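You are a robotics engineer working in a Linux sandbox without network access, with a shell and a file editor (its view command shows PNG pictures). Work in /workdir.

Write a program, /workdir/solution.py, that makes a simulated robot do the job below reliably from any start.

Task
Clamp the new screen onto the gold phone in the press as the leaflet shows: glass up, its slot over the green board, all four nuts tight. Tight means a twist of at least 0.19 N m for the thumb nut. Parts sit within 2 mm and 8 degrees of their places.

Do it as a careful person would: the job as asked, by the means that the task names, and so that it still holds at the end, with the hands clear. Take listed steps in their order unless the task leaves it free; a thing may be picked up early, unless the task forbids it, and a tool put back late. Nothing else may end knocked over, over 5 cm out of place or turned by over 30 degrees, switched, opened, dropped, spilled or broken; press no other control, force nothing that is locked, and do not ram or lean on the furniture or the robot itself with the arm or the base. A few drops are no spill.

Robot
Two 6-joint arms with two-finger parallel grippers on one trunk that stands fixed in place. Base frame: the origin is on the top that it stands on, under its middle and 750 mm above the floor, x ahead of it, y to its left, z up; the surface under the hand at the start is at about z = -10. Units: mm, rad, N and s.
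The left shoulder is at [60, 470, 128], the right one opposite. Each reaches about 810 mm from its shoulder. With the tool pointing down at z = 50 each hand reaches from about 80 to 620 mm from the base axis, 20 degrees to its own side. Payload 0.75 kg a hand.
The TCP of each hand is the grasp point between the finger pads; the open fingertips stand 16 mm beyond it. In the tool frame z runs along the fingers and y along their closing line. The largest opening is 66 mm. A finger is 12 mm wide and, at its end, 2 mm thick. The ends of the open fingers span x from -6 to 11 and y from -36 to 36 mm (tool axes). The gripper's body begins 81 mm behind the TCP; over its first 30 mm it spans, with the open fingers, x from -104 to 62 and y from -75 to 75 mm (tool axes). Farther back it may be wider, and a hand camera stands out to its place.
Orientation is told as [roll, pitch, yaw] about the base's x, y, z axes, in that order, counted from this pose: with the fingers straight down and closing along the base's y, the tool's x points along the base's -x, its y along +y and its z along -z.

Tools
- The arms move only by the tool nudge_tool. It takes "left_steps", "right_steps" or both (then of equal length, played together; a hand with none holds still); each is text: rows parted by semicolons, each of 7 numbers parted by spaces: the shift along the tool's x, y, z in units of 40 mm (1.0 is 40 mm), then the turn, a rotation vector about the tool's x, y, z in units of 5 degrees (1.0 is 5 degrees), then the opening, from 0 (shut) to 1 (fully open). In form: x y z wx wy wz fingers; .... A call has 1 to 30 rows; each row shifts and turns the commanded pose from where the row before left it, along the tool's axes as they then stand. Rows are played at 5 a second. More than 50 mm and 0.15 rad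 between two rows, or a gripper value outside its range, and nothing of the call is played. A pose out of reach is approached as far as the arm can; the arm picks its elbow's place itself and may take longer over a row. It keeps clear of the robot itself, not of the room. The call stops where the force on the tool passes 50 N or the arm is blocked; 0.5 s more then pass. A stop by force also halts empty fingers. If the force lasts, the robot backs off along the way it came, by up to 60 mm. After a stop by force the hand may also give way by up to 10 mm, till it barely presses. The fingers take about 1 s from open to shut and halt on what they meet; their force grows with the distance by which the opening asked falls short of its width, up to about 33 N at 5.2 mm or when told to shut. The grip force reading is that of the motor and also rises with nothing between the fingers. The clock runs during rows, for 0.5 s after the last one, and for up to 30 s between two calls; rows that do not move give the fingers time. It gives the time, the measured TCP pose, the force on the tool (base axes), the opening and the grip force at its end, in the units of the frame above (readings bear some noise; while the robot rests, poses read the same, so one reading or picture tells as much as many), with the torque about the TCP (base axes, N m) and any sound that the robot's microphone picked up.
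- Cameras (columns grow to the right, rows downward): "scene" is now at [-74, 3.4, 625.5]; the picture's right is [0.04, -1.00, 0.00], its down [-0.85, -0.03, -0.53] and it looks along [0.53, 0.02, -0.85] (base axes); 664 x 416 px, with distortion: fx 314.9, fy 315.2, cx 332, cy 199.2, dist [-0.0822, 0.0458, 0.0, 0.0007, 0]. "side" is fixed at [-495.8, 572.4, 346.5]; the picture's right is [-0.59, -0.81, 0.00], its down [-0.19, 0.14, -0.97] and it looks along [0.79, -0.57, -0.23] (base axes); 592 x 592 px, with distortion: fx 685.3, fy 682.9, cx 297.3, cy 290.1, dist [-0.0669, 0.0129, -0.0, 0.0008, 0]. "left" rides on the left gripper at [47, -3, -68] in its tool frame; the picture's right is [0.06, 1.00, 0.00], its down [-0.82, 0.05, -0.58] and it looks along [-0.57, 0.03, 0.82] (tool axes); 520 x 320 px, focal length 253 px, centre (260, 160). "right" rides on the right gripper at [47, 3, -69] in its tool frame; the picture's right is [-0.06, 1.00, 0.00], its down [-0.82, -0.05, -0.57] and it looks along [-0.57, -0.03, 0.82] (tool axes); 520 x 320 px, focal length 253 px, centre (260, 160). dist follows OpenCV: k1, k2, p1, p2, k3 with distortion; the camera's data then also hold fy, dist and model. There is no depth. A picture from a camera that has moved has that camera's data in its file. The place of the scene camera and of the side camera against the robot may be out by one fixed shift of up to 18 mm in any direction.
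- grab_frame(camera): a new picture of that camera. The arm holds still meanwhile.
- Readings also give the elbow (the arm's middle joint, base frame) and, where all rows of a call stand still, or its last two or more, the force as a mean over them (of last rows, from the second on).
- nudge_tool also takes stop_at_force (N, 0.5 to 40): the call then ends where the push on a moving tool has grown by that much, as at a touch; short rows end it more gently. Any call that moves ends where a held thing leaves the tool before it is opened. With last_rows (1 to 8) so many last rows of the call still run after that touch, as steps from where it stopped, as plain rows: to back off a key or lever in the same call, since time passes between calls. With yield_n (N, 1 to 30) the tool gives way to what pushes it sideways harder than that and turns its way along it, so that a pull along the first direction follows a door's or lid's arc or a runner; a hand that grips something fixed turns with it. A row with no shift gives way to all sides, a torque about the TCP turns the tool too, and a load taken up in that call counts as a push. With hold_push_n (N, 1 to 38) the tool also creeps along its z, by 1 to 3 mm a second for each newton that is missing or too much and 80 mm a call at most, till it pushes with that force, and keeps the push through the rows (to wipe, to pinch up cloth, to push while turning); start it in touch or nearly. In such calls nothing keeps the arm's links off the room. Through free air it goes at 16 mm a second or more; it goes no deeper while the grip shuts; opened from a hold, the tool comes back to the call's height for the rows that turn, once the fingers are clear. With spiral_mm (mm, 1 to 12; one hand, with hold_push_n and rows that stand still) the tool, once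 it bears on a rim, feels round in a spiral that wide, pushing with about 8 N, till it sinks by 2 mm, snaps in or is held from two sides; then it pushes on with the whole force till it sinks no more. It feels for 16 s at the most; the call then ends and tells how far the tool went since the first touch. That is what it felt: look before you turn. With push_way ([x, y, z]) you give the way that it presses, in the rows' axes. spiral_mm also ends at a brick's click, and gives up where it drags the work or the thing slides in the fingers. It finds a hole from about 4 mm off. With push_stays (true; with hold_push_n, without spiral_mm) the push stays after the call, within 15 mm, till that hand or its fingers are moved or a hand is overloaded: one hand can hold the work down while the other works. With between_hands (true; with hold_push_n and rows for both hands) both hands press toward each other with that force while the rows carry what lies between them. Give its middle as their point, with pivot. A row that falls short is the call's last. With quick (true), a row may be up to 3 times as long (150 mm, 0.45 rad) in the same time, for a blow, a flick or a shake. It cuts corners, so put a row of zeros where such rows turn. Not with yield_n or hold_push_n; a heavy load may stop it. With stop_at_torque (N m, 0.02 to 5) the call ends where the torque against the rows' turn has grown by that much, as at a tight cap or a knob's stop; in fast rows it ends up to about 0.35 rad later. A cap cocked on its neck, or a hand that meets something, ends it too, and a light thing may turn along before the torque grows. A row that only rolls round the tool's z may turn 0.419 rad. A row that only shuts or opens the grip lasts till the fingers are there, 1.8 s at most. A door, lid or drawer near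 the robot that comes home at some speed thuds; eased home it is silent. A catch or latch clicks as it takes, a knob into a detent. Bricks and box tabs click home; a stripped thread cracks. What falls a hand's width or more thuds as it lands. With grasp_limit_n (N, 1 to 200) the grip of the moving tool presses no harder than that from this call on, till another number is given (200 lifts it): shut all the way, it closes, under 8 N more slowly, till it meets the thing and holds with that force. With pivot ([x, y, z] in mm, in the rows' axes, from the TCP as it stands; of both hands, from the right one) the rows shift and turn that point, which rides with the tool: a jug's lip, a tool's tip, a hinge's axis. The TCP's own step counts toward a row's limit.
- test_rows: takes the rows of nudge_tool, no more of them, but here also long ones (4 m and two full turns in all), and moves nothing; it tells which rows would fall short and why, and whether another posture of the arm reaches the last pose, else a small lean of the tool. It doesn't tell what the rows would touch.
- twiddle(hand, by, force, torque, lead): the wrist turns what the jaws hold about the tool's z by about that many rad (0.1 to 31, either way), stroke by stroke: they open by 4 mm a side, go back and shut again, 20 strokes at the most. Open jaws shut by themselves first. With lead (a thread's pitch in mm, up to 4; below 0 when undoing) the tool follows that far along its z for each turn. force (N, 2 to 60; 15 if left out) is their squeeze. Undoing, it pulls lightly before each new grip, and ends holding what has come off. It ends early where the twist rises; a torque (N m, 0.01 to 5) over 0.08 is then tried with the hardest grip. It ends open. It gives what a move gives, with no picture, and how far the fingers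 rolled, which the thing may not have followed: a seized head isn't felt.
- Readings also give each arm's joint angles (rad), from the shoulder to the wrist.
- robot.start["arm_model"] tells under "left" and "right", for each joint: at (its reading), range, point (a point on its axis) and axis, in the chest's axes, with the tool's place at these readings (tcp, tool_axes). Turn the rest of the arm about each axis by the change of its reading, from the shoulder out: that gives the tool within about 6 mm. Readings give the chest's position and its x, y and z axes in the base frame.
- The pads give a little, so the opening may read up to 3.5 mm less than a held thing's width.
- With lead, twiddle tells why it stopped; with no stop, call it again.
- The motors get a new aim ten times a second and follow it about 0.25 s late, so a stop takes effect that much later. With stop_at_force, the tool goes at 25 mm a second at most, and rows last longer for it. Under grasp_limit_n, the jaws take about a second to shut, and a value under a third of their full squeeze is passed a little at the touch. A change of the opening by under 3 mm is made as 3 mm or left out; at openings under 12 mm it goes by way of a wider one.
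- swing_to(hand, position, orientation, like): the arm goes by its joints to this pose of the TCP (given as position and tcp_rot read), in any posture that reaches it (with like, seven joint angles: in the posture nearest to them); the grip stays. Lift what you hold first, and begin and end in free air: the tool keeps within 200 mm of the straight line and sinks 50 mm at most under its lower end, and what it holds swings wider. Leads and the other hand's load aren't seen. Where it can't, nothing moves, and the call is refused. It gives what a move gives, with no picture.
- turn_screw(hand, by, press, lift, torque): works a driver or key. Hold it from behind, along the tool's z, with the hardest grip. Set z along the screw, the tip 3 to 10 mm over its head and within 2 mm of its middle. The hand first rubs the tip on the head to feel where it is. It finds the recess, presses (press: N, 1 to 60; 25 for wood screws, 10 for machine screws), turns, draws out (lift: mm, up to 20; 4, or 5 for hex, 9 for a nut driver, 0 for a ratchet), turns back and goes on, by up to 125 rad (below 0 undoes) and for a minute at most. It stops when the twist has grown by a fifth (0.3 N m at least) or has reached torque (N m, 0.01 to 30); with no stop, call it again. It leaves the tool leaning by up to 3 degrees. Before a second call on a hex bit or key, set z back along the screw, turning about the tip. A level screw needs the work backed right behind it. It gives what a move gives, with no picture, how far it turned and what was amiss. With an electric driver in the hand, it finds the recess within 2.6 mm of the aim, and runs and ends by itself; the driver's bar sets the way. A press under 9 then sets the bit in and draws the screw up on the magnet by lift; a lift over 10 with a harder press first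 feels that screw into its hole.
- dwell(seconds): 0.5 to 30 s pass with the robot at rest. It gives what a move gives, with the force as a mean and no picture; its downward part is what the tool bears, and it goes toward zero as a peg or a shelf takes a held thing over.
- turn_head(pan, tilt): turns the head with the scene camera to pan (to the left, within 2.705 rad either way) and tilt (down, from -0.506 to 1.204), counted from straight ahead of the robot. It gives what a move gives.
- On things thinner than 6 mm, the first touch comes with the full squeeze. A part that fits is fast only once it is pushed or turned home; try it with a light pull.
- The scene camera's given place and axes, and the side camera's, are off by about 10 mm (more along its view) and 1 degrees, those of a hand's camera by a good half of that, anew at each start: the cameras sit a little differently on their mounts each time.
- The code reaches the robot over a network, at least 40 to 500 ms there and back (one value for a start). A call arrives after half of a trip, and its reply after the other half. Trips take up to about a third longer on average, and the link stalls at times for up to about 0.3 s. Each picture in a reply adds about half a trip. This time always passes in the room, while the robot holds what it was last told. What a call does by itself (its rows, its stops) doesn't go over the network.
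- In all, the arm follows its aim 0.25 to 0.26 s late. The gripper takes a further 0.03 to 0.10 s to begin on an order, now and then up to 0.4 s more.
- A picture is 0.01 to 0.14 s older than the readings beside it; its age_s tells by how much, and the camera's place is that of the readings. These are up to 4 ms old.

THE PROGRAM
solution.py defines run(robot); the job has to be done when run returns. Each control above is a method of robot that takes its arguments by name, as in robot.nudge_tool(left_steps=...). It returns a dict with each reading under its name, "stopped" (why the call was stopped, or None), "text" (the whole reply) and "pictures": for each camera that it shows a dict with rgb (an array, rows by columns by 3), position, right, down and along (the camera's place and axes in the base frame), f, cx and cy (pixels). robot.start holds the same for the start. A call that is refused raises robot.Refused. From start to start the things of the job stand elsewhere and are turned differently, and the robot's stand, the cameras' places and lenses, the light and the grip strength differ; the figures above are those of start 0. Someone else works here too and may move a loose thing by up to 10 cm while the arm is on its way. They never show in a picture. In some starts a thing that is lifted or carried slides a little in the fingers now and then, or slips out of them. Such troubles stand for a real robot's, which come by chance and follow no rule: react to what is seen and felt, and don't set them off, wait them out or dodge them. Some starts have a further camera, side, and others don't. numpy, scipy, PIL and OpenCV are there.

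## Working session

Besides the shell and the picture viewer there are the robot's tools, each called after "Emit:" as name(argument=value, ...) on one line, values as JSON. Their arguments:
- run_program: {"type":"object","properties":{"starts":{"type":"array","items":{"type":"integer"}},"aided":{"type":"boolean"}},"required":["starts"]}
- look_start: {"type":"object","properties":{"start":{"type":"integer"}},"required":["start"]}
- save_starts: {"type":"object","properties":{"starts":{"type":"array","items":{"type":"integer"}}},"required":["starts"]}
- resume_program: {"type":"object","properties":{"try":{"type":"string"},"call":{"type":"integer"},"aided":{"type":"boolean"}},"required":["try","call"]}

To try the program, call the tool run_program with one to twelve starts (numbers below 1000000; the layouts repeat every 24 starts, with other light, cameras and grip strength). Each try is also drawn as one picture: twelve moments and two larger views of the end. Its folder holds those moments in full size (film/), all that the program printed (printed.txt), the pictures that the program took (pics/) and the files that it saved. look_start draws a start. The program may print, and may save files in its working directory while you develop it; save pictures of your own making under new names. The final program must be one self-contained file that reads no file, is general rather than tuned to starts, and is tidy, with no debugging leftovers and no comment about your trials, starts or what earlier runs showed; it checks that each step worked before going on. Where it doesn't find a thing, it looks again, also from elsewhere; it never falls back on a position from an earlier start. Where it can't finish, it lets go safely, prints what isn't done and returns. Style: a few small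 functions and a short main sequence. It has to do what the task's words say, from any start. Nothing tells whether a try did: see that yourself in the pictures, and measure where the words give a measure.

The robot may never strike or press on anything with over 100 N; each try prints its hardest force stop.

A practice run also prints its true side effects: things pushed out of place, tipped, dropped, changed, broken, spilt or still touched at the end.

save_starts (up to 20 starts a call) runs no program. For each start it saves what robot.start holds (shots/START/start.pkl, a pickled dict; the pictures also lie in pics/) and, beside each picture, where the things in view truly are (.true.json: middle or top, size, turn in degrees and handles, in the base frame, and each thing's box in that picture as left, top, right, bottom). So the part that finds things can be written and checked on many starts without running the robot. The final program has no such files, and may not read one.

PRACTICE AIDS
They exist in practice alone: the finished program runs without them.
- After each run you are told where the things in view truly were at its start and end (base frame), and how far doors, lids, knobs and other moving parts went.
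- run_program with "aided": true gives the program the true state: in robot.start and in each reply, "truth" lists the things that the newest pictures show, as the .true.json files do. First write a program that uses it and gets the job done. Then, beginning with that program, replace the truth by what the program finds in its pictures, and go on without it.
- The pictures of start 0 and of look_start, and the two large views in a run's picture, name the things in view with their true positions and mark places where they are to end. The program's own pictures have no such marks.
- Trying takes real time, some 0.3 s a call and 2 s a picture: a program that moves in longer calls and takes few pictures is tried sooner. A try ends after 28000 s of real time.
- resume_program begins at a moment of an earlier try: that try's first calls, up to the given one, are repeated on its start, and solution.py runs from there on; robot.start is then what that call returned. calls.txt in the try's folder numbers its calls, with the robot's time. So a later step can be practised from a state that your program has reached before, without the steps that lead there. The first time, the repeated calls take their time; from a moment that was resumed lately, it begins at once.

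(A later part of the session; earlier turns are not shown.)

```bash
cd /workdir && cat src/b_find.py src/c_calib.py
```

```text
# ---------------------------------------------------------------- finding things

HOLDER = 11


def scaled(kind, scale):
    return lambda eye: outline(kind, eye / scale) * np.r_[np.ones(3) * scale, np.ones(6)]


def seeds(view, kind, floor, step):
    """Places whose colour in the view suits this kind of thing; floor gives their heights."""
    x, y = np.mgrid[-60:660:step, -680:480:step]
    places = np.stack(np.broadcast_arrays(x, y, floor(x, y)), -1)
    spots = view.pixels(places + (0, 0, 20 if kind == "peg" else 8))
    farthest = view.eye[2] * (1.2 if kind == "toppled peg" else 1.6)
    seen = (view.read(view.free, spots) > 0.99) & (norm(places - view.eye, axis=-1) < farthest)
    if not seen.any():
        return places[seen]
    red, green, blue = np.moveaxis(view.read(view.log, spots), -1, 0)
    warmth, wood = red - blue, np.median((red - blue)[seen])
    suits = {"peg": warmth > wood + 0.35, "toppled peg": warmth > wood + 0.3, "washer": warmth > wood + 0.1,
             "pad": warmth < -0.35, "bar": red - green > 0.55, "leaflet": x > 350,
             "tray": (warmth > 0.2) & (red > np.median(red[seen]))}.get(kind, abs(warmth) < 0.3)
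    size = {"press": 80, "bar": 10, "peg": 6, "toppled peg": 8, "washer": 18, "nut": 20}.get(kind, 40)
    share = cv2.blur(np.float32(suits & seen), (size // step, size // step))
    return places[share > (0.35 if size < 30 else 0.6)]


def likely_poses(view, kind, scale, floor, step, count):
    """Level poses at which the view may show a kind of thing, best first."""
    places = seeds(view, kind, floor, step)
    if kind in ROUNDS:
        eye, yaws = np.array([200, 0, 330]), bearing((view.eye - places).T)
    else:
        turns = {"leaflet": np.arange(-0.6, 0.6, 0.04), "toppled peg": np.arange(0, 2 * pi, 0.2)}.get(
            kind, np.arange(0, 2 * pi if kind in ("phone", "screen") else pi, step / 60))
        eye, yaws = np.array([0, 0, 2000]), np.tile(turns, len(places))
        places = np.repeat(places, len(turns), axis=0)
    found = []
    for frame, score in view.match(scaled(kind, scale), eye, places, yaws, 0.8 * step):
        if score > 0.25 and len(found) < count and all(apart(frame, other) > 12 for other in found):
            found.append(frame)
    return found


def contrast(view, shape, frame):
    return view.match(shape, apply(inv(frame), view.eye), frame[None, :3, 3], bearing(frame[:, :1]), 2)[0][1]


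def sight_press(view, table):
    """The press in a view whose camera's pose and the kit's scale are only roughly known."""
    fits = []
    for scale in (0.8, 0.88, 0.96, 1.05, 1.15):
        shape = scaled("press", scale)
        for guess in likely_poses(view, "press", scale, lambda x, y: table, 10, 2):
            frame, share, _ = view.fit(shape, guess, spread(15, 15, 20, 0.06, 0.06, 0.1), 12)
            if share > 0.6 and contrast(view, shape, frame) > 0.25:
                fits.append((share, frame, scale))
    if not fits:
        raise Trouble("the press is not in view")
    return max(fits, key=lambda fit: fit[0])[1:]


# ---------------------------------------------------------------- calibration

PRESS_VIEWS = [(185, 80, 0), (135, 90, 0), (125, 50, 1.2), (140, 130, 0.9), (230, 170, 0),
               (140, 130, -0.9), (125, 50, -1.2), (125, 25, 0)]
CLEAR = 135


def park(arm, table):
    arm.travel(level((300, 400 * arm.side, table + 190)), table + CLEAR)


def measure_mount(arm):
    """Finds where the camera sits from the fingers' outline in its pictures."""
    shifts = np.mgrid[-18:19:1.5, -18:19:1.5, -24:25:3].reshape(3, -1).T
    fits = []
    for opening in (30, 48, FULL_OPENING):
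        arm.grip(opening)
        view = View(arm.snap(), arm.mount)
        fingers = lambda eye: finger_edges(arm.width)
        guess = view.match(fingers, view.eye, shifts, np.zeros(len(shifts)), 1)[0][0]
        frame, share, _ = view.fit(fingers, guess, spread(3, 3, 3, 0.004, 0.004, 0.004), 1.5, arm.mount)
        if share > 0.7:
            fits.append(twist(inv(frame)))
    if not fits:
        raise Trouble("the %s camera does not show the fingers clearly" % arm.name)
    shift = np.median(fits, axis=0)
    arm.mount = pose(shift[:3], shift[3:]) @ arm.mount


class Calibration:
    """Fits the joints' zeros, the cameras' mounts, the press's pose and the kit's scale to sightings."""

    def __init__(self, arms, press):
        self.arms, self.mounts, self.sightings = arms, [arm.mount for arm in arms], []
        self.prior = np.r_[np.zeros(24), press[:3, 3], bearing(press[:, 0]), 1]
        self.leeway = np.r_[np.tile([0.04] * 6 + [0.5] * 3 + [0.004] * 3, 2), 20, 20, 6, 0.05, 0.06]
        self.state = self.prior
        self.take(self.state)

    def take(self, state):
        for arm, mount, values in zip(self.arms, self.mounts, state[:24].reshape(2, 12)):
            arm.offsets, arm.mount = values[:6], mount @ pose(values[6:9], values[9:])
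        self.press, self.scale = level(state[24:27], state[27]), state[28]

    def errors(self, state):
        """Where each sighting puts the press, as a twist from where it is taken to be."""
        self.take(state)
        return np.array([twist(inv(self.press) @ arm.forward(joints + arm.offsets)[0] @ arm.mount
                               @ sized(seen, self.scale)) for arm, joints, seen in self.sightings])

    def add(self, arm, view):
        scale, doubt = self.scale, spread(10, 10, 10, 0.04, 0.04, 0.04)
        frame, share, _ = view.fit(scaled("press", scale), self.press, doubt, 9)
        if share < 0.7:
            frame, scale = sight_press(view, self.press[2, 3])
        if frame[:3, 0] @ self.press[:3, 0] < 0:
            frame = frame @ level((0, 0, 0), pi)
        seen = inv(view.camera) @ view.fit(scaled("press", scale), frame, 4 * doubt, 2)[0]
        self.sightings.append((arm, arm.joints, sized(seen, 1 / scale)))
        self.state = least_squares(self.misfit, self.state, x_scale=self.leeway, max_nfev=8).x
        self.take(self.state)

    def circle(self, arm):
        """Looks at the press from all the sides that an arm reaches; gives the number of sightings."""
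        for height, back, swing in PRESS_VIEWS:
            target = arm.viewpoint(self.press[:3, 3], height, back, swing)
            if arm.reaches(target):
                arm.move(target)
                with suppress(Trouble):
                    self.add(arm, arm.look())
        park(arm, self.press[2, 3])
        return sum(sighting[0] is arm for sighting in self.sightings)

    def misfit(self, state):
        errors = self.errors(state) / (0.3, 0.3, 0.5, 0.003, 0.003, 0.002)
        return np.r_[errors.ravel(), (state - self.prior) / self.leeway]


def scene_view(robot, pan=0.0, tilt=1.0):
    robot.turn_head(pan=pan, tilt=tilt)
    picture = robot.grab_frame(camera="scene")["pictures"]["scene"]
    return View(picture, camera_of(picture))


def calibrate(robot, arms):
    """Sights the press with both hands' cameras, again if the sightings do not agree."""
    for pan in (0, -0.3, 0.3):
        with suppress(Trouble):
            view = scene_view(robot, pan)
            frame = sight_press(view, -5)[0]
            way = frame[:3, 3] - view.eye
            fit = Calibration(arms, level(view.eye + way * (-5 - view.eye[2]) / way[2], bearing(frame[:, 0])))
            if min(fit.circle(arm) for arm in arms) >= 4 and abs(fit.errors(fit.state)[:, :3]).max() < 2:
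                return fit
            fit.take(fit.prior)
    raise Trouble("the press was not found")
```

```bash
cd /workdir && cat src/d_world.py src/e_plan.py
```

```text
# ---------------------------------------------------------------- the bench

SEATS = {"peg": [level((x, y, DECK - 9)) for x, y in HOLES],
         **{part: [level((0, 0, DECK + height))] for part, height in STACK.items()},
         "bar": [level((x, 0, DECK + 28.6), pi / 2) for x in (31, -31)],
         "washer": [level((x, y, DECK + 38.8)) for x, y in STUDS],
         "nut": [level((x, y, DECK + 52)) for x, y in STUDS]}
COUNTS = {"phone": 1, "screen": 1, "pad": 1, "bar": 2, "tray": 1, "plate": 1, "nut": 4, "peg": 6, "washer": 4}
SWEEP = {"right": [(390, -430, 0), (190, -570, -0.6), (230, -450, 0), (390, -250, 0), (230, -250, 0),
                   (30, -200, -0.4), (60, -200, 1.5), (110, -50, 0), (250, -50, 0), (390, -50, 0)],
         "left": [(390, 310, 0), (230, 310, 0), (70, 300, -0.3), (60, 250, -1.5), (110, 130, 0),
                  (250, 130, 0), (390, 130, 0)]}


class Thing:
    """A thing's pose, and the doubt about it."""

    def __init__(self, kind, scale, frame):
        self.kind, self.scale, self.frame, self.quality, self.surveyed = kind, scale, frame, 1, False
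        self.part, self.shape = kind.split()[-1], scaled(kind, scale)
        self.body, self.posture = body(kind) * scale, np.eye(4) if kind == self.part else sized(TOPPLED, scale)
        self.forget()

    def forget(self):
        self.frame = level(self.frame[:3, 3], 0 if self.kind in ROUNDS else bearing(self.frame[:, 0]))
        height, slant = 4 if self.part == "peg" else 1.5, 0.15 if self.kind == "toppled peg" else 0.003
        self.doubt = spread(4, 4, height, 0.003, slant, 0.06)

    def refit(self, view, slop):
        """Moves the pose to where a view shows the thing, if it does; gives the share of edges met."""
        doubt = self.doubt + spread(0.3, 0.3, 0.3, 0.002, 0.002, 0.003)
        frame, share, doubt = view.fit(self.shape, self.frame, doubt, slop)
        if share < 0.55:
            return 0
        self.frame, self.doubt = frame, doubt
        return share

    def rate(self, view, slop):
        """Refits the thing, and tells how well the view bears it out."""
        return self.refit(view, slop) * contrast(view, self.shape, self.frame)

    def shown(self, view):
        return (view.read(view.free, view.pixels(self.points())) > 0.99).mean()

    def points(self):
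        return apply(self.frame, self.body)

    def solid(self):
        low, high = self.body.min(0) * (1, 1, 0), self.body.max(0)
        return solid(self.frame, low, high, high[0] if self.kind in ROUNDS else 0)

    def overlaps(self, other):
        """Whether two sightings claim the same place; a peg may well be on top of a washer."""
        if {self.part, other.part} == {"peg", "washer"}:
            return False
        middle = np.array([(*self.frame[:2, 3], other.frame[2, 3])])
        return gaps(middle, [other.solid()])[0] < (10 if self.part == other.part == "peg" else 4)


def solid(frame, low, high, rounding=0.0):
    """An obstacle: a box between two corners in a frame, its upright edges rounded."""
    half = np.subtract(high, low) / 2 - (rounding, rounding, 0)
    return inv(frame @ pose(np.add(low, high) / 2)), half, rounding


def post(frame, x, y, radius, height):
    return solid(frame, (x - radius, y - radius, 0), (x + radius, y + radius, height), radius)


def gaps(points, solids):
    """How near a cloud of points comes to each of these obstacles."""
    frames, halves, roundings = (np.array(column) for column in zip(*solids))
    x, y, z = np.moveaxis(abs(frames[:, :3, :3] @ points.T + frames[:, :3, 3:]) - halves[..., None], 1, 0)
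    return np.maximum(np.hypot(np.maximum(x, 0), np.maximum(y, 0)) - roundings[:, None], z).min(1)


class Bench:
    """The robot, and what it knows of the press and of the loose things around it."""

    def __init__(self, robot):
        self.robot, self.arms = robot, [Arm(robot, "right"), Arm(robot, "left")]
        for arm in self.arms:
            park(arm, -5)
            measure_mount(arm)
        fit = calibrate(robot, self.arms)
        self.scale, self.table, self.press = fit.scale, fit.press[2, 3], Thing("press", fit.scale, fit.press)
        self.active = self.holder = self.load = None
        self.seen, self.fitted, self.cradle, self.doubted = [], [], [], []
        self.leaflet, self.corner = self.find_leaflet(), self.find_corner(self.arms[0])

    def find_leaflet(self):
        view = scene_view(self.robot)
        frame = view.fit(self.press.shape, self.press.frame,
                         spread(10, 10, 14, 0.015, 0.015, 0.015), 25, view.camera)[0]
        view.camera = self.press.frame @ inv(frame) @ view.camera
        for guess in likely_poses(view, "leaflet", self.scale, self.floor, 12, 3):
            leaflet = Thing("leaflet", self.scale, guess)
            if leaflet.refit(view, 12):
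                return leaflet
        raise Trouble("the leaflet is not in view")

    def find_corner(self, arm):
        """The table's far right corner, where two walls meet."""
        arm.move(level((300, -380, self.table + 230), -0.5))
        view, shape = arm.look(), scaled("corner", 1)
        x, y, yaws = block(range(560, 900, 12), range(-950, -450, 12), np.linspace(-0.3, 0.3, 25)).T
        guess = view.match(shape, np.array([0, 0, 2000]), np.c_[x, y, self.floor(x, y)], yaws, 12)[0][0]
        return view.fit(shape, guess, spread(10, 10, 0.1, 0.001, 0.001, 0.05), 15)[0]

    def see_press(self, view):
        """Takes the press's pose from a view, if it shows it near where it was."""
        return self.press.refit(view.without(thing.points() for thing in self.placed()), 5)

    def find_press(self):
        """Looks for the press from above, in case it has been moved; gives the view that shows it."""
        old = self.press.frame
        arm = min((arm for arm in self.arms if not (self.load and self.load.arm is arm)),
                  key=lambda arm: norm(arm.outward(old)))
        shifts = block(range(-130, 131, 5), range(-130, 131, 5), np.linspace(-0.8, 0.8, 27))
        places, yaws = old[:3, 3] + shifts * (1, 1, 0), bearing(old[:, 0]) + shifts[:, 2]
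        self.use(arm)
        arm.opening = FULL_OPENING
        for swing in (0, 0.8, -0.8):
            arm.travel(arm.viewpoint(old[:3, 3], 200, 50, swing), self.table + CLEAR)
            view = arm.look()
            self.press.frame = view.match(self.press.shape, apply(inv(old), view.eye), places, yaws, 4)[0][0]
            self.press.forget()
            if self.see_press(view) > 0.7:
                return view
        self.press.frame = old
        raise Trouble("the press was not found again")

    def seated(self, view, part, seat):
        """Whether a view shows a part on this seat of the press."""
        thing = Thing(part, self.scale, self.press.frame @ seat)
        thing.doubt[2, 2] = 0.1 if part == "peg" else 2
        return thing.refit(view, 5) and norm((thing.frame - self.press.frame @ seat)[:3, 3]) < 4

    def pegged(self, view, seat):
        """Whether a hole has its peg. Beside the stack, a peg may show no more than its golden top."""
        top = view.pixels(apply(self.press.frame @ seat, ring(0, 0, 34 * self.scale, 3.5)))
        gold = view.read(view.log, top)[view.read(view.without(self.studs()).free, top) > 0.99] @ GOLD
        likely = len(gold) < 8 or not self.missing("phone") and np.median(gold) > 0.25
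        return self.seated(view, "peg", seat) or self.taken("peg", seat) and likely

    def take_stock(self):
        """Looks at the press anew: where it is, which holes have pegs, and what lies on and around it."""
        view = self.find_press()
        if self.missing("bar") == COUNTS["bar"]:
            holes = [sized(seat, self.scale) for seat in SEATS["peg"]]
            self.fitted = ([("peg", seat) for seat in holes if self.pegged(view, seat)]
                           + [(part, seat) for part, seat in self.fitted if part != "peg"])
        self.update(view)

    def use(self, arm):
        """Clears the table's middle of the other arm."""
        if self.active not in (None, arm):
            park(self.active, self.table)
        self.active = arm

    def placed(self):
        return [Thing(kind, self.scale, self.press.frame @ seat) for kind, seat in self.fitted]

    def taken(self, part, seat):
        return any(kind == part and apart(seat, other) < 1 for kind, other in self.fitted)

    def missing(self, part):
        return COUNTS[part] - sum(kind == part for kind, _ in self.fitted)

    def loose(self, wanted=None):
        """The best sightings that agree with each other and with the number of parts in the kit."""
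        chosen = []
        for part in COUNTS:
            rivals = [thing for thing in self.seen if thing.part == part]
            room = len(chosen) + self.missing(part)
            for thing in sorted(rivals, key=lambda rival: -rival.quality):
                if len(chosen) < room and not any(map(thing.overlaps, chosen)):
                    chosen.append(thing)
        return [thing for thing in chosen if wanted in (None, thing.part)]

    def studs(self):
        """The studs' upper ends, which stand taller than the pegs."""
        return [apply(self.press.frame, self.scale * np.vstack([ring(x, y, z, 4) for z in (DECK + 27, STUD_TOP)]))
                for x, y in STUDS]

    def own_body(self):
        """The robot's mast and the feet of its arms."""
        table = level((0, 0, self.table))
        found = [post(table, 0, 0, 64, 15), post(table, 0, 0, 50, 105), post(table, 0, 0, 32, 600)]
        for y in (-470, 470):
            found += [solid(np.eye(4), (-167, y - 110, -30), (167, y + 110, 0)),
                      post(np.eye(4), 60, y, 100, 18), post(np.eye(4), 60, y, 70, 160)]
        return found

    def fixtures(self):
        size = self.scale
        walls = [solid(self.corner, (-900, -300, 0), (0, 20, 700)), solid(self.corner, (-15, 0, 0), (300, 1500, 700))]
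        leaflet = solid(self.leaflet.frame @ SLOPE, (0, -222 * size, -150), (330, 222 * size, 3))
        studs = [post(self.press.frame, x * size, y * size, 4.3, STUD_TOP * size) for x, y in STUDS]
        return [leaflet, self.press.solid(), *studs, *walls, *self.own_body(), *self.cradle]

    def room(self, points):
        return gaps(points, self.fixtures()).min()

    def solids(self, without=None):
        things = self.loose() + [thing for thing in self.placed() if thing.kind == "peg"]
        return self.fixtures() + [thing.solid() for thing in things if thing is not without]

    def floor(self, x, y):
        """The height of the table, the press or its stack at these places."""
        heights = np.full(x.shape, self.table)
        for thing in [self.press] + [thing for thing in self.placed() if thing.kind in STACK]:
            local = apply(inv(thing.frame), np.stack([x, y, heights], -1))
            heights[(abs(local) < thing.body.max(0))[..., :2].all(-1)] = thing.points()[:, 2].max()
        return heights

    def sightings(self, view, kind):
        step, count = (5, 3) if kind in SLABS else (2, 8)
        lift = HOLDER * (kind == "screen" and not self.cradle)
        taken = [thing for thing in self.placed() if thing.kind in kind]
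        for guess in likely_poses(view, kind, self.scale, lambda x, y: self.floor(x, y) + lift, step, count):
            thing = Thing(kind, self.scale, guess)
            quality = thing.rate(view, step)
            clear = self.room(thing.points().mean(0)[None]) > 0
            if quality > (0.7 if kind == "peg" else 0.35) and clear and not any(map(thing.overlaps, taken)):
                thing.quality = quality - 0.1 * sum(old.kind == kind and thing.overlaps(old) for old in self.doubted)
                yield thing

    def update(self, view):
        """Takes in what a view shows of the loose things, and drops those that are gone."""
        self.leaflet.forget()
        self.leaflet.refit(view, 15)
        view = view.without([self.leaflet.points()])
        for kind in [part for part in COUNTS if self.missing(part)] + ["toppled peg"] * bool(self.missing("peg")):
            fresh = list(self.sightings(view, kind))
            for thing in [thing for thing in self.seen if thing.kind == kind]:
                again = max((new for new in fresh if apart(thing.frame, new.frame) < 12),
                            key=lambda new: new.quality, default=None)
                fresh = [new for new in fresh if apart(thing.frame, new.frame) >= 12]
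                if again and again.quality > thing.quality - 0.1:
                    thing.frame, thing.doubt, thing.quality = again.frame, again.doubt, again.quality
                elif not again and thing.shown(view) > 0.9 and apart(thing.frame, view.camera) < 0.7 * view.eye[2]:
                    self.seen.remove(thing)
            self.seen += fresh

    def doubt(self, thing):
        """Drops a sighting that led nowhere; others at its place count for less from now on."""
        self.seen = [other for other in self.seen if other is not thing]
        self.doubted.append(thing)

    def take(self, thing):
        """Notes that a thing has left its place; the screen leaves its cradle there."""
        self.seen = [other for other in self.seen if not other.overlaps(thing)]
        if thing.kind == "screen" and not self.cradle:
            self.cradle = [solid(thing.frame, (-58, -25, -HOLDER), (58, 25, 0))]

    def survey(self):
        """Looks over the whole table, from those stations that are clear of the walls."""
        self.seen = []
        for arm in self.arms:
            self.use(arm)
            arm.grip(FULL_OPENING)
            for x, y, yaw in SWEEP[arm.name]:
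                station = arm.within_reach(level((x, y, self.table + 210), yaw) @ pose(turn=(0, 0.15, 0)))
                if self.room(apply(station, GRIPPER)) > 5:
                    arm.travel(station, self.table + CLEAR)
                    self.update(arm.look())
        for thing in self.loose():
            thing.surveyed = True

    def find(self, part):
        """The loose parts of a kind. A poor sighting counts only if the whole table offers no better one."""
        if not self.loose(part) or any(thing.quality < 0.7 and not thing.surveyed for thing in self.loose(part)):
            self.survey()
        if not self.loose(part):
            raise Trouble("no loose %s is in view" % part)
        return self.loose(part)


# ---------------------------------------------------------------- choosing how to move a part

WIDTHS = {"peg": 11.6, "washer": 20, "nut": 26, **{kind: size[1] for kind, size in SLABS.items()}}
PITCHES = [0, -0.15, -0.3, 0.3, -0.45, 0.45, -0.6, 0.6, -0.72, 0.72]
OVER_PEGS, OVER_STUDS = 45, 82
Move = namedtuple("Move", "cost arm thing style pick goals")


def hand_cloud(opening):
    fingers = [finger_corners(opening, side, up) for side in (1, -1) for up in range(0, 66, 8)]
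    middles = [(corners[:2] + corners[:1:-1]) / 2 for corners in fingers]
    return np.vstack([GRIPPER, *fingers, *middles])


def opening_for(thing):
    return min(WIDTHS[thing.part] * thing.scale + 12, FULL_OPENING)


def variants(part, frame):
    """The poses in which a part looks as it does in this one."""
    count = 24 if part in ROUNDS else 1 if part == "screen" else 2
    return [frame @ level((0, 0, 0), 2 * pi * index / count) for index in range(count)]


def grasps(bench, thing, pitch, shift):
    """The hand's poses at which it takes a thing with its fingers so pitched, and so far off the middle."""
    heights = {"peg": 17 * thing.scale, "toppled peg": 3 - 4 * abs(pitch), "screen": -1.5, "plate": 2, "bar": 3.5}
    height = max(heights.get(thing.kind, 0), bench.table - thing.frame[2, 3] - 0.5) + 6 * abs(np.sin(pitch))
    middle = thing.frame @ pose((4 if thing.kind == "toppled peg" else shift, 0, height))
    tilt = pose(turn=(0, pitch, 0)) @ pose((2.5 + 3 * np.tan(pitch) * (thing.kind != "peg"), 0, 0))
    return [frame @ tilt for frame in variants("peg" if thing.kind in ROUNDS else "slab", middle)]


def ranked(bench, arm, hands, opening, solids, height):
    """Yields the cost and pose of those hand poses that are clear and in reach, the easiest first."""
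    cloud, costed = hand_cloud(opening), []
    for hand in hands:
        over = raised(hand, max(bench.table + height - hand[2, 3], 10))
        span = max(norm(arm.outward(hand)), norm(arm.outward(over)))
        if span < SPAN:
            points = apply(hand, cloud)
            room = np.r_[gaps(points, solids), points[:len(GRIPPER), 2].min() - bench.table]
            roll = wrapped(bearing(np.cross(hand[:3, 1], (0, 0, 1))) - bearing(arm.outward(hand)))
            cost = 8 * np.exp(-room / 3).sum() + 0.25 * abs(roll) + max(0, span - 555) / 20
            cost += 3 * np.arccos(min(hand[2, 2], 1)) + 1.5 * (gaps(arm.sight_line(hand), solids).min() < 5)
            costed += [(cost, hand, over)] * int(room.min() > 0.5)
    for cost, hand, over in sorted(costed, key=lambda entry: entry[0]):
        near = gaps(apply(hand, cloud), bench.own_body()).min() < 50
        if arm.reaches(hand) and arm.reaches(over) and (not near or arm.allowed(over, raised(hand, -2))):
            yield cost, hand


def ways_to_put(bench, arm, thing, grip, goals):
    solids = bench.solids(without=thing)
    return ranked(bench, arm, [goal @ inv(grip) for goal in goals], opening_for(thing), solids, OVER_STUDS)


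def best_move(bench, things, goals):
    """The easiest way to take one of these things to one of these poses with a single grasp."""
    best = Move(np.inf, *[None] * 5)
    for shift, pitch, arm, thing in product((0, 35, -35), PITCHES, bench.arms, things):
        if 3 * abs(pitch) + abs(shift) / 5 < best.cost and (thing.kind in SLABS or not shift):
            hands, solids = grasps(bench, thing, pitch, shift), bench.solids(without=thing)
            picks = ranked(bench, arm, hands, opening_for(thing), solids, OVER_PEGS)
            for cost, pick in islice(picks, 1 if thing.kind in ROUNDS else 2):
                cost += abs(shift) / 5 + 0.3 * (arm is not bench.active) + 4 * (1 - thing.quality)
                grip = inv(pick) @ thing.frame @ thing.posture
                cost += 4 * max(0, -grip[0, 2]) * (thing.part == "peg")  # leaning to the camera, it hides its pin
                if cost < best.cost:
                    cost += next(ways_to_put(bench, arm, thing, grip, goals), [np.inf])[0]
                if cost < best.cost:
                    best = Move(cost, arm, thing, (pitch, shift), pick, goals)
    return best


def free_spots(bench, kind):
    """Yields a part at empty places of the table, those nearest to the press first."""
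    solids = bench.solids()
    places = sorted(block(range(130, 480, 35), range(-350, 280, 35), bench.table),
                    key=lambda place: norm(place - bench.press.frame[:3, 3]))
    for place, yaw in product(places, [0] if kind in ROUNDS else np.arange(8) * pi / 4):
        spot = Thing(kind, bench.scale, level(place, yaw))
        if gaps(np.vstack([spot.points(), (spot.points() + place) / 2]), solids).min() > 28:
            yield spot


def next_move(bench, things, goals):
    """A move to the goal, or else to a place on the table from which the goal is easier to reach."""
    for group in ([thing for thing in things if thing.kind == "toppled peg"], things):
        best = best_move(bench, group, goals)
        if best.cost < 12:
            return best
    alike = [thing for thing in things if thing.kind == things[0].kind]
    for spot in islice(free_spots(bench, alike[0].kind), 40):
        onward = best_move(bench, [spot], goals).cost
        if onward < 12:
            move = best_move(bench, alike, variants(spot.part, spot.frame @ spot.posture))
            if move.cost + onward + 2 < best.cost:
                return move
    if best.arm is None:
        bench.doubt(things[-1])
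        raise Trouble("no grasp takes a %s to its place" % things[0].part)
    return best
```

```bash
cd /workdir && cat src/f_act.py src/g_nuts.py src/h_job.py; cat x_dev.py; cat dev mk
```

```text
# ---------------------------------------------------------------- handling parts

CARRY = 100
DRIFT = 0.6  # a hand that is pushed down strays away from its shoulder
SQUEEZE = {"screen": 12, "pad": 8, "phone": 20}


def above(bench, arm, frame):
    """The nearest pose over this one at which the hand and its load clear the low things."""
    cloud = GRIPPER if bench.load is None else np.vstack([GRIPPER, bench.load.points()])
    lowest = min(frame[2, 3], apply(frame, cloud)[:, 2].min())
    return arm.within_reach(raised(frame, max(0, bench.table + CARRY - lowest)))


def carry(bench, arm, target):
    """Takes the hand to a place above a pose, over the low things and round the tall ones."""
    bench.use(arm)
    cloud = np.vstack([hand_cloud(arm.width)] + ([bench.load.points()] if bench.load else []))
    ends = [above(bench, arm, frame) for frame in (arm.hand, target)]
    round_about = [arm.within_reach(level((260, end[1, 3], end[2, 3]), bearing(end[:, 0]))) for end in ends]

    def room(way):
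        path, solids = [arm.posture(way[0])], bench.fixtures()
        with suppress(Trouble):
            for frame in way[1:]:
                path += arm.route(path[-1], frame, 35)
            return min(gaps(apply(arm.forward(joints + arm.offsets)[0], cloud), solids).min() for joints in path)
        return -np.inf

    arm.move(*max([ends, [ends[0], *round_about, ends[1]]], key=lambda way: min(room(way), 12) - len(way)))


def aim(arm, point, place, tolerance):
    """Brings a point of the hand's frame over a place.

    The arm never comes to rest twice at quite the same spot, so each further miss counts for less.
    """
    count = 1
    for _ in range(5):
        miss = (place - apply(arm.hand, point))[:2]
        if norm(miss) < tolerance * count:
            break
        if norm(miss) > 4:
            arm.move(pose((*miss, 0)) @ arm.hand)
        else:
            arm.trim(point, miss / count)
            count += 1


class Load:
    """A part in a hand."""

    def __init__(self, bench, arm, thing, grip):
        self.bench, self.arm, self.thing, self.part, self.grip = bench, arm, thing, thing.part, grip
        self.slide = spread(2, 0.3, {"pad": 0.1, "washer": 0.3}.get(self.part, 1), 0.005, 0.02, 0.005)
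        self.doubt = self.slide / (4 if self.part == "peg" else 1)

    @property
    def frame(self):
        return self.arm.hand @ self.grip

    def points(self):
        return apply(self.grip, body(self.part) * self.thing.scale)

    def fit(self, view, doubt, slop, swivel=0.0):
        """Fits the part's outline near its last place; the rubber pad is narrower in the grip."""
        hand, kind = self.arm.hand, "shaded washer" if self.part == "washer" else self.part
        guess = hand @ pose(turn=(0, swivel, 0)) @ self.grip
        return max((view.fit(scaled(kind, self.thing.scale * np.array([1, width, 1])), guess, doubt, slop, hand)
                    for width in ((0.97, 0.985, 0.955, 1) if kind == "pad" else (1,))), key=lambda fit: fit[1])

    def follow(self, view):
        """Follows the part where it has slid or swivelled in the fingers."""
        fits = [self.fit(view, self.doubt, 2 * self.doubt[0, 0] ** 0.5)]
        if fits[0][1] < 0.85:
            fits += [self.fit(view, self.slide, 4), self.fit(view, 9 * self.slide, 12)]
        if fits[0][1] < 0.5 and self.part == "peg":
            fits += [self.fit(view, spread(2, 0.3, 2, 0.005, 0.15, 0.005), 3, swivel)
                     for swivel in (0.3, -0.3, 0.6, -0.6, 0.9, -0.9)]
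        frame, share, doubt = max(fits, key=lambda fit: fit[1] + 0.15 * (fit is fits[0]))
        if share > 0.6:
            self.grip, self.doubt = inv(self.arm.hand) @ frame, doubt + self.slide / 25

    def look(self):
        """Checks on the part, unless a stud hides it; gives the view past it."""
        view = self.arm.look()
        if not holds(self.arm, self.thing):
            raise Trouble("the %s is not in the hand" % self.part)
        if self.bench.room(self.arm.sight_line(self.arm.hand)) > 4:
            self.follow(view)
        return view.without([apply(self.arm.hand, self.points())])


def holds(arm, thing):
    return abs(arm.width + 1.5 - WIDTHS[thing.part] * thing.scale) < 4


def pick(bench, move):
    arm, thing = move.arm, move.thing

    def target():
        return min(grasps(bench, thing, *move.style), key=lambda hand: norm((hand - move.pick)[:3, :3]))

    arm.opening = FULL_OPENING
    behind = above(bench, arm, move.pick @ pose((-35 * (thing.part in SLABS), 0, 0)))
    carry(bench, arm, behind if bench.room(apply(behind, hand_cloud(FULL_OPENING))) > 12 else move.pick)
    bench.update(arm.look())
    if thing not in bench.loose() or apart(target(), move.pick) > 10:
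        raise Trouble("the %s is not where it was" % thing.part)
    arm.opening = opening_for(thing)
    top = thing.points()[:, 2].max() + 6
    arm.move(above(bench, arm, target()), at_height(target(), max(bench.table + OVER_PEGS, top + 25)))
    arm.move(at_height(target(), top))
    if thing.rate(arm.look(), 4) < 0.4:
        bench.doubt(thing)
        raise Trouble("the %s is not under the hand" % thing.part)
    aim(arm, PADS, apply(target(), PADS), 0.7 if thing.part in STACK else 1.5)
    arm.push(at_height(arm.hand, target()[2, 3] - 1))
    if not lower(arm, target()[2, 3] + 2) or not thing.refit(arm.look(), 3):
        raise Trouble("the fingers do not get round the %s" % thing.part)
    aim(arm, PADS, apply(target(), PADS), 1.5)
    grip = inv(target()) @ thing.frame @ thing.posture
    grip[[0, 2], 3] = (inv(arm.hand) @ thing.frame @ thing.posture)[[0, 2], 3]
    arm.grip(0, grasp_limit_n=SQUEEZE.get(thing.part, 200))
    bench.take(thing)
    bench.load = Load(bench, arm, thing, grip)
    arm.move(raised(arm.hand, 25))
    bench.load.look()


def lower(arm, height):
    """Lowers the hand to a height with a gentle push; tells whether it got there."""
    start = arm.hand
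    for beyond in (2.5, 4.5, 6.5):
        if arm.hand[2, 3] > height:
            arm.push(at_height(start, height - beyond))
        if arm.support > 8 or arm.stopped:
            break
    return arm.hand[2, 3] <= height


def release(bench):
    """Lets a part settle in a slack grip before the fingers open."""
    load, bench.load = bench.load, None
    load.arm.ease()
    load.arm.grip(0, grasp_limit_n=3)
    load.arm.grip(opening_for(load.thing))
    load.arm.move(at_height(load.arm.hand, bench.table + OVER_STUDS))
    load.arm.grip(FULL_OPENING)


def confirm(bench, part, seat):
    """Makes sure that a part lies on its seat, with further looks from above if need be."""
    arm, place = bench.active, apply(bench.press.frame, seat[:3, 3])
    for swing in (None, 0, 0.9, -0.9):
        if swing is not None:
            arm.travel(arm.viewpoint(place, 125, 40, swing), bench.table + CARRY + 15)
        view = arm.look()
        bench.see_press(view)
        if bench.seated(view, part, seat):
            return bench.fitted.append((part, seat))
    raise Trouble("the %s does not lie on its seat" % part)


def approach(bench, target, height):
    """Brings the load to this height over its seat; tells whether the press was seen on the way."""
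    load, arm = bench.load, bench.load.arm
    carry(bench, arm, target())
    bench.press.forget()
    seen = bench.see_press(load.look())
    if seen or load.part != "peg":
        arm.move(raised(target(), max(height + 14, bench.table + OVER_STUDS - 5 - target()[2, 3])))
        arm.move(raised(target(), height))
        seen = bench.see_press(load.look()) or seen
    return seen


def fit_in(bench, seats):
    """Puts the part in the hand onto one of these seats, which are given in the press's frame."""
    load, arm, part = bench.load, bench.load.arm, bench.load.part
    planned = next(ways_to_put(bench, arm, load.thing, load.grip, bench.press.frame @ seats), None)
    if planned is None:
        raise Trouble("the %s lies too far off in the hand" % part)
    seat = min(seats, key=lambda seat: norm(bench.press.frame @ seat @ inv(load.grip) - planned[1]))

    def target():
        return bench.press.frame @ seat @ inv(load.grip)

    depth = (DECK if part == "peg" else DECK + 27 if part in STACK else STUD_TOP) * bench.scale - seat[2, 3]
    if not approach(bench, target, depth + 4):
        bench.find_press()
        if not approach(bench, target, depth + 4) and part == "peg":
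            raise Trouble("the press is not where it was")
    for search in (0, 0, 1.2, -1.2, 2.2, -2.2):
        short = apply(level((0, 0, 0), bearing(arm.outward(target()))), (-DRIFT, 0, 0))
        place = (bench.press.frame @ seat)[:3, 3] + short + search * arm.hand[:3, 0]
        aim(arm, load.grip[:3, 3], place, 0.35 if part == "peg" else 0.5)
        for height in np.linspace(depth - 1.2, -0.7 if part == "peg" else 2, int(depth // 15) + 2):
            if not lower(arm, target()[2, 3] + max(0, load.grip[2, 3]) + height):
                break
        if part == "peg":
            load.look()
        off = inv(bench.press.frame @ seat) @ load.frame
        if off[2, 2] < 0.97:
            raise Trouble("the %s has turned in the fingers" % part)
        if off[2, 3] < max(3.5, depth - 9) and norm(off[:2, 3]) < 4:
            release(bench)
            return confirm(bench, part, seat)
        arm.move(raised(arm.hand, 12))
        arm.move(raised(target(), depth + 4))
        bench.see_press(load.look())
    raise Trouble("the %s does not go in" % part)


def set_down(bench, goals):
    """Puts the part in the hand on the table at one of these poses, if it can."""
    load, arm = bench.load, bench.load.arm
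    for _, target in ways_to_put(bench, arm, load.thing, load.grip, goals):
        carry(bench, arm, target)
        arm.move(raised(target, 15))
        lower(arm, target[2, 3])
        release(bench)
        bench.update(arm.look())
        return True
    return False


# ---------------------------------------------------------------- turning the nuts

STROKE = 5.38
TIGHT = {1: 0.34, 2: 0.3, 8: 0.23}  # the mean of so many rough readings, in N m, that shows a nut to be tight


def sweep(nut):
    """The space that a hand needs to turn this nut."""
    tiers = [(50, 0, 50), (88, 50, 85), (128, 85, 165), (80, 165, 300)]
    return [solid(nut.frame, (-reach, -reach, low), (reach, reach, high), reach) for reach, low, high in tiers]


def hold_down(bench, arm, nuts):
    """Keeps the light press from turning, by a push on a corner that is clear of the next nuts."""
    if bench.holder is arm and gaps(apply(arm.hand, hand_cloud(0)), sweep(nuts[0])).min() > -8:
        return
    let_up(bench)
    corners = apply(bench.press.frame, block((-77, 77), (-46, 46), DECK + 10) * bench.scale)
    hands = [pose(corner, (tilt * np.cos(way), tilt * np.sin(way), 0)) @ level((0, 0, 0), yaw) for corner, tilt, way, yaw
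             in product(corners, (0.4, 0.65, 0.85), np.arange(12) * pi / 6, np.arange(8) * pi / 4)]
    solids = bench.solids() + [thing.solid() for thing in bench.placed() if thing.kind != "peg"]
    hand = next((hand for count in range(min(len(nuts), 3), 0, -1)
                 for cost, hand in ranked(bench, arm, hands, 0, sum(map(sweep, nuts[:count]), solids), CARRY)
                 if cost < 7 or count == 1), None)
    if hand is None:
        raise Trouble("there is no room to hold the press")
    arm.opening = 0
    carry(bench, arm, hand)
    arm.move(raised(hand, 25))
    bench.holder, bench.active = arm, None
    arm.push(raised(hand, -10))
    arm.play([arm.joints + arm.lead] * 8, hold_push_n=12, push_stays=True,
             push_way=(-(arm.hand @ inv(TIPS))[2, :3]).tolist())
    if arm.support < 7 or abs(arm.hand[2, 3] - bench.table - DECK) > 7:
        raise Trouble("the hand does not bear on the press")


def let_up(bench):
    arm, bench.holder = bench.holder, None
    if arm:
        bench.use(arm)
        arm.move(raised(arm.hand, 70))


def reach_round(bench, arm, nut):
    """Lowers the open hand round a nut, with the wrist's axis along its stud."""
    def target():
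        return raised(level(nut.frame[:3, 3], bearing(arm.outward(nut.frame))), -0.5)

    arm.opening = opening_for(nut)
    carry(bench, arm, target())
    arm.move(raised(target(), 20))
    nut.forget()
    if not nut.refit(arm.look(), 8):
        raise Trouble("a nut is not on its stud")
    aim(arm, (0, 0, 0), nut.frame[:3, 3], 1.5)
    arm.push(at_height(arm.hand, target()[2, 3]))
    arm.ease()


def wind_back(arm, nut):
    return opening_for(nut) + 2, arm.side * arm.joints[5] - STROKE / 2


def check_grip(arm, nut):
    if arm.stopped or not holds(arm, nut):
        raise Trouble("the fingers lost a nut")


def run_down(arm, nut):
    """Spins a nut down to its washer with a light grip."""
    for _ in range(6):
        arm.turn(wind_back(arm, nut), (0, min(5 * nut.scale, STROKE)), grasp_limit_n=8)
        check_grip(arm, nut)
        nut.frame = raised(nut.frame, -nut.scale)
        if arm.torque > 0.25:
            break


def regrip(arm, nut):
    """Takes a nut hard in the middle of the pads, the wrist wound back; gives the wrist's friction."""
    arm.turn(wind_back(arm, nut))
    backward = arm.torque
    arm.turn((arm.opening, 0.1))
    friction = (arm.torque - backward) / 2
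    nut.refit(arm.look(), 4)
    aim(arm, PADS, nut.frame[:3, 3], 0.8)
    arm.grip(0, grasp_limit_n=200)
    return friction


def tighten(arm, nut):
    """Turns a nut in ever shorter steps till it is tight; gives the angle that this took."""
    twists, turned = [0] * max(TIGHT), 0
    for _ in range(12):
        friction, step = regrip(arm, nut), 0.2
        held = apply(arm.hand, PADS)
        while arm.side * arm.joints[5] > 0.6 - STROKE / 2 and norm(apply(arm.hand, PADS) - held) < 3:
            arm.swivel(PADS, step)
            check_grip(arm, nut)
            twists.append(arm.torque - friction)
            turned += step
            if any(np.mean(twists[-count:]) > enough for count, enough in TIGHT.items()):
                return turned
            step = np.clip(3 * (TIGHT[2] - twists[-1]), 0.14, 0.8)
    raise Trouble("a nut does not get tight")


def attend(bench, work, nuts):
    """Works on the first of these nuts with one hand, while the other holds the press."""
    near, far = sorted(bench.arms, key=lambda arm: norm(arm.outward(bench.press.frame)))

    def turner(nut):
        return far if norm(near.outward(nut.frame)) > max(norm(far.outward(nut.frame)), 565) else near

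    nut, arm = nuts[0], turner(nuts[0])
    hold_down(bench, far if arm is near else near, [later for later in nuts if turner(later) is arm])
    reach_round(bench, arm, nut)
    turned = work(arm, nut)
    arm.grip(opening_for(nut))
    arm.move(above(bench, arm, arm.hand))
    return turned


def turn_nuts(bench):
    """Brings all nuts down before any is tightened, so that the bars stay level.

    One nut's pull can slacken another, so the rounds go on till none of them turns much.
    """
    nuts = sorted((thing for thing in bench.placed() if thing.kind == "nut"), key=lambda nut: nut.frame[1, 3])
    for work in [run_down] + [tighten] * 4:
        angles = [persist(bench, attend, work, nuts[index:]) for index in range(len(nuts))]
        if work is tighten and max(angles[1:]) < 1:
            break
        nuts.reverse()
    let_up(bench)


# ---------------------------------------------------------------- the job

def free_seats(bench, part):
    """The poses on the press that are open to a part; the screen's slot goes over the phone's board."""
    if part == "screen":
        return np.array([raised(dict(bench.fitted)["phone"], 8 * bench.scale)])
    seats = [sized(seat, bench.scale) for seat in SEATS[part]]
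    return np.array([variant for seat in seats if not bench.taken(part, seat) for variant in variants(part, seat)])


def install(bench):
    """Takes the next part to the press, by way of a free place on the table if no single grasp will do."""
    if not bench.missing("peg") and bench.missing("bar") == COUNTS["bar"]:
        bench.take_stock()  # the pegs sit loosely, and any touch may have thrown one out
    part = next(filter(bench.missing, SEATS))
    seats = free_seats(bench, part)
    for _ in range(3):
        goals = bench.press.frame @ seats
        move = next_move(bench, bench.find(part), goals)
        pick(bench, move)
        if move.goals is goals:
            return fit_in(bench, seats)
        if not set_down(bench, move.goals):
            break
    raise Trouble("the %s cannot be brought to the press" % part)


def let_go(bench):
    """Lays down what a hand holds, and takes both hands clear of the work."""
    if bench.load and bench.load.arm.width > 3:
        kind = "toppled peg" if bench.load.part == "peg" and bench.load.grip[2, 2] < 0.8 else bench.load.part
        any(set_down(bench, variants(spot.part, spot.frame @ spot.posture)) for spot in free_spots(bench, kind))
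    bench.load = None
    if bench.active:
        bench.active.grip(bench.active.width + 12)
        bench.active.move(above(bench, bench.active, bench.active.hand))
    let_up(bench)


def persist(bench, step, *arguments):
    """Does a step; after a mishap it looks over the bench anew and tries again."""
    for attempt in range(8):
        try:
            if attempt:
                let_go(bench)
                bench.take_stock()
            return step(bench, *arguments)
        except (Trouble, bench.robot.Refused) as trouble:
            print("Setback: %s." % trouble)
    raise Trouble("a step failed again and again")


def run(robot):
    bench = None
    try:
        bench = Bench(robot)
        while any(map(bench.missing, SEATS)):
            persist(bench, install)
        turn_nuts(bench)
        print("The screen is clamped and all four nuts are tight.")
    except (Trouble, robot.Refused) as trouble:
        left = [part for part in SEATS if bench is None or bench.missing(part)]
        print("Not done, since %s. Parts left to fit: %s. The nuts are not all tight." % (trouble, ", ".join(left) or "none"))
    if bench:
        with suppress(Trouble, robot.Refused):
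            let_go(bench)
            bench.use(None)


import pickle, time, os, sys, traceback
np.set_printoptions(suppress=True,precision=1,linewidth=170)
CFG=dict(stop=99,resume=None,verbose=1,surveyonly=0)
#CFG
TR=open('trace.txt','w'); _print=print; CALLS=[]
def print(*a,quiet=False):
    _print(*a,file=TR,flush=True)
    if not quiet: _print(*([G['robot'].n] if str(a[0]).startswith('Setback') else []),*[str(x).replace('Setback: ','') for x in a])
LOG=[]; T0=time.time(); G={}
class Proxy:
    def __init__(s,r,start=None): s.r=r; s.n=0; s.start=start or r.start; s.Refused=r.Refused
    def __getattr__(s,k):
        def f(**a):
            s.n+=1; o=getattr(s.r,k)(**a); G.update(clock=o['clock'],reply=o) if o.get('clock') else 0; CALLS.append((s.n,k,a,{x:y for x,y in o.items() if x not in('pictures','truth')}))
            if o.get('stopped'): print('   !! stopped',s.n,o['stopped'][10:90])
            for l in o['text'].split('\n'):
                if l.startswith('heard') or 'out of reach' in l and k!='test_rows': print('   !! note',s.n,l[-75:],quiet='heard' not in l and 'body' not in l)
            if o.get('truth'): G['truth']=o['truth']
            return o
        return f
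def err(a,b): return np.r_[(a-b)[:3,3],twist(a@inv(b))[3:]*57.3]
def wrap(owner,name,after=None,before=None):
    old=owner[name] if isinstance(owner,dict) else getattr(owner,name)
    def new(*a,**k):
        if before: before(*a,**k)
        o=old(*a,**k)
        if after: after(o,*a,**k)
        return o
    owner.__setitem__(name,new) if isinstance(owner,dict) else setattr(owner,name,new)
def V(*a):
    print('     ',G['robot'].n,*a,quiet=True)
def _look(v,arm,*a):
    G['views']=G.get('views',0)+1
    v.rec=dict(n=G['robot'].n,arm=arm.name,pic=dict(G['pic'],rgb=cv2.imencode('.jpg',np.uint8(G['pic']['rgb']),[1,97])[1]),hand=arm.hand,mount=arm.mount,width=arm.width,by=sys._getframe(2).f_code.co_name,fits=[]); LOG.append(v.rec)
wrap(Arm,'snap',lambda o,arm:G.update(pic=o)); wrap(Arm,'look',_look)
def _push(o,arm,*t,**k):
    G.setdefault('moves',[]).append(dict(n=G['robot'].n,arm=arm.name,j0=G['j0'],l0=G['l0'],goal=arm.posture(t[-1]),j=arm.joints,lead=o,err=err(arm.hand,t[-1]),by=sys._getframe(2).f_code.co_name))
    V(sys._getframe(2).f_code.co_name,'z%.1f'%(t[-1][2,3]-G['bench'].table) if 'bench' in G else '',err(arm.hand,t[-1]),'F',np.array(G['reply'][arm.name+'_wrist_force']))
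wrap(Arm,'push',_push,lambda arm,*t,**k:G.update(j0=arm.joints,l0=arm.lead))
wrap(Arm,'trim',lambda o,arm,p,s:V('trim',s,'moved',(apply(arm.hand,p)-G['m0'])[:2]),lambda arm,p,s:G.update(m0=apply(arm.hand,p)))
wrap(Arm,'grip',lambda o,arm,*a,**k:V('grip',arm.width,G['reply'][arm.name+'_grasp_force']))
def _refit(o,t,view,*a):
    by=sys._getframe(2).f_code.co_name
    if sys._getframe(3).f_code.co_name!='sightings' and t.kind!='leaflet':
        if t.kind!='press': G['last']=t
        V('refit',t.kind,'%.2f'%o,err(t.frame,G['f0']),'z%.1f'%(t.frame[2,3]-G['bench'].table)); view.rec['fits'].append((t.kind,t.frame,o))
wrap(Thing,'refit',_refit,lambda t,*a:G.update(f0=t.frame))
def _lfit(o,l,view,*a): G.setdefault('lf',[]).append(o[1])
def _llook(o,l):
    G['lf']=G.get('lf') or [9]
    V('load',' '.join('%.2f'%x for x in G['lf']),l.grip[:3,3],'pitch %.1f'%np.degrees(np.arctan2(l.grip[0,2],l.grip[2,2]))); o.rec['fits'].append((l.thing.part,l.frame,max(G['lf'])))
    if l.__dict__.setdefault('g0',l.grip) is not l.grip and norm((l.g0-l.grip)[:3,3])>2 or max(G['lf'])<=.6: print('   slid?',G['robot'].n,l.part,(l.grip-l.g0)[:3,3],'%.2f'%max(G['lf']),quiet=True)
    l.g0=l.grip; G['lf']=[]
wrap(Load,'fit',_lfit); wrap(Load,'look',_llook)
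wrap(globals(),'next_move',lambda m,b,t,g:print('  ',G['robot'].n,m.thing.kind,m.thing.frame[:2,3].round(),'q%.2f'%m.thing.quality,m.arm.name,m.style,'cost %.1f'%m.cost,'' if m.goals is g else 'RELAY %s'%m.goals[0][:2,3],quiet=m.goals is g))
def _tr(s,*a):
    f=sys._getframe(1).f_code.co_name
    if f not in('solve','sight_press'): print('   TROUBLE',G['robot'].n,f,quiet=True)
Trouble.__init__=_tr
def dump(b):
    return dict(n=b.robot.n,start={k:v for k,v in b.robot.start.items() if k!='pictures'},arms=[{k:v for k,v in vars(a).items() if k not in('robot','reply')} for a in b.arms],active=b.active and b.arms.index(b.active),
        press=b.press.frame,seen=[(t.kind,t.frame,t.quality) for t in b.seen],rest={k:v for k,v in vars(b).items() if k not in('robot','arms','active','press','seen','load','holder','leaflet','doubted')},leaflet=b.leaflet.frame)
def restore(S,robot):
    b=Bench.__new__(Bench); b.cradle=[]; b.doubted=[]; b.load=b.holder=None; vars(b).update(S['rest']); b.fitted=list(b.fitted); b.robot=robot; b.arms=[]
    for d in S['arms']:
        a=Arm.__new__(Arm); vars(a).update(d); a.robot=robot; b.arms.append(a)
    b.active=None if S['active'] is None else b.arms[S['active']]; b.press=Thing('press',b.scale,S['press']); b.seen=[]; b.leaflet=Thing('leaflet',b.scale,S['leaflet'])
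    for k,F,q in S['seen']:
        t=Thing(k,b.scale,F); t.quality=q; t.surveyed=True; b.seen.append(t)
    return b
STATES=[]
class Halt(Exception): pass
def _inst(b):
    G['bench']=b; part=next(filter(b.missing,SEATS),'nuts')
    STATES.append(dump(b))
    if len(b.fitted)>=CFG['stop']: raise Halt
    print('step',len(b.fitted),part,'call',b.robot.n,'t %.0f'%(time.time()-T0),quiet=True)
wrap(globals(),'install',None,_inst); wrap(globals(),'turn_nuts',None,_inst)
def _conf(o,b,part,seat):
    e=inv(b.press.frame@level(seat[:3,3]))@G['last'].frame; G.setdefault('conf',[]).extend(['%s%.1f'%(part[:2],norm(e[:2,3]))]*int(norm(e[:2,3])>1.2)); V('CONFIRM',part,e[:3,3])
wrap(globals(),'confirm',_conf)
wrap(Arm,'turn',lambda o,arm,*a,**k:V('turn','%.2f'%a[-1][1],'roll %.2f'%arm.joints[5],'T',arm.torque,'w',arm.width,'z%.1f'%(arm.hand[2,3]-G['bench'].table),arm.hand[:2,3]))
wrap(Arm,'swivel',lambda o,arm,p,a:V('swivel','%.2f'%a,'roll %.2f'%arm.joints[5],'T',arm.torque,'w',arm.width,'z%.1f'%(arm.hand[2,3]-G['bench'].table),apply(arm.hand,p)[:2]))
wrap(globals(),'tighten',lambda o,*a:(V('TIGHT',o),G.setdefault('conf',[]).append('T%.1f'%o)))
wrap(globals(),'hold_down',lambda o,b,arm,n:V('HOLD',arm.name,arm.hand[:3,3],arm.hand[:3,2],arm.support,'t %.0f'%(time.time()-T0),G['clock']))
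wrap(Bench,'survey',lambda o,b:print('survey',b.robot.n,'s %.3f'%b.scale,b.press.frame[:3,3],b.corner[:2,3].round(),'%.1f'%np.degrees(bearing(b.corner[:,0])),' '.join('%s%.2f'%(t.kind[:3],t.quality) for t in b.loose() if t.quality<.8),len(b.loose())),lambda b:G.update(bench=b))
wrap(Bench,'take_stock',lambda o,b:len(b.fitted)!=G['nf'] and print('  PEGS',b.robot.n,G['nf'],'->',len(b.fitted)),lambda b:G.update(nf=len(b.fitted)))
_run=run
def run(robot):
    G['robot']=robot=Proxy(robot)
    try:
        if CFG['resume']:
            S=[s for s in pickle.load(open(CFG['resume'][0],'rb'))['states'] if s['n']==CFG['resume'][1]][0]
            robot.n=S['n']; robot.start=S['start']; G['bench']=b=restore(S,robot)
            exec(CFG.get('fix',''))
            globals()['Bench']=lambda r:b
        _run(robot)
    except Halt: pass
    except Exception: print(traceback.format_exc()[-900:])
    print('end: fitted',len(G['bench'].fitted) if 'bench' in G else None,'call',robot.n,'t %.0f cpu %.0f'%(time.time()-T0,time.process_time()),' '.join(G.get('conf',[])))
    pickle.dump(dict(log=LOG,calls=CALLS,states=STATES,moves=G.get('moves'),scale=G['bench'].scale if 'bench' in G else 1),open('log.pkl','wb'))
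#!/bin/bash
# ./dev "stop=3,verbose=2" [extra.py]: solution.py with the development harness
cd /workdir; sed "s|^#CFG|CFG.update($1)|" x_dev.py > /tmp/x_dev.py; ./mk /tmp/x_dev.py $2
#!/bin/bash
# ./mk [extra files]: solution.py = src/*.py + extra
cd /workdir; cat src/*.py "$@" > solution.py; python -c "import ast;ast.parse(open('solution.py').read())" && wc -l solution.py
```

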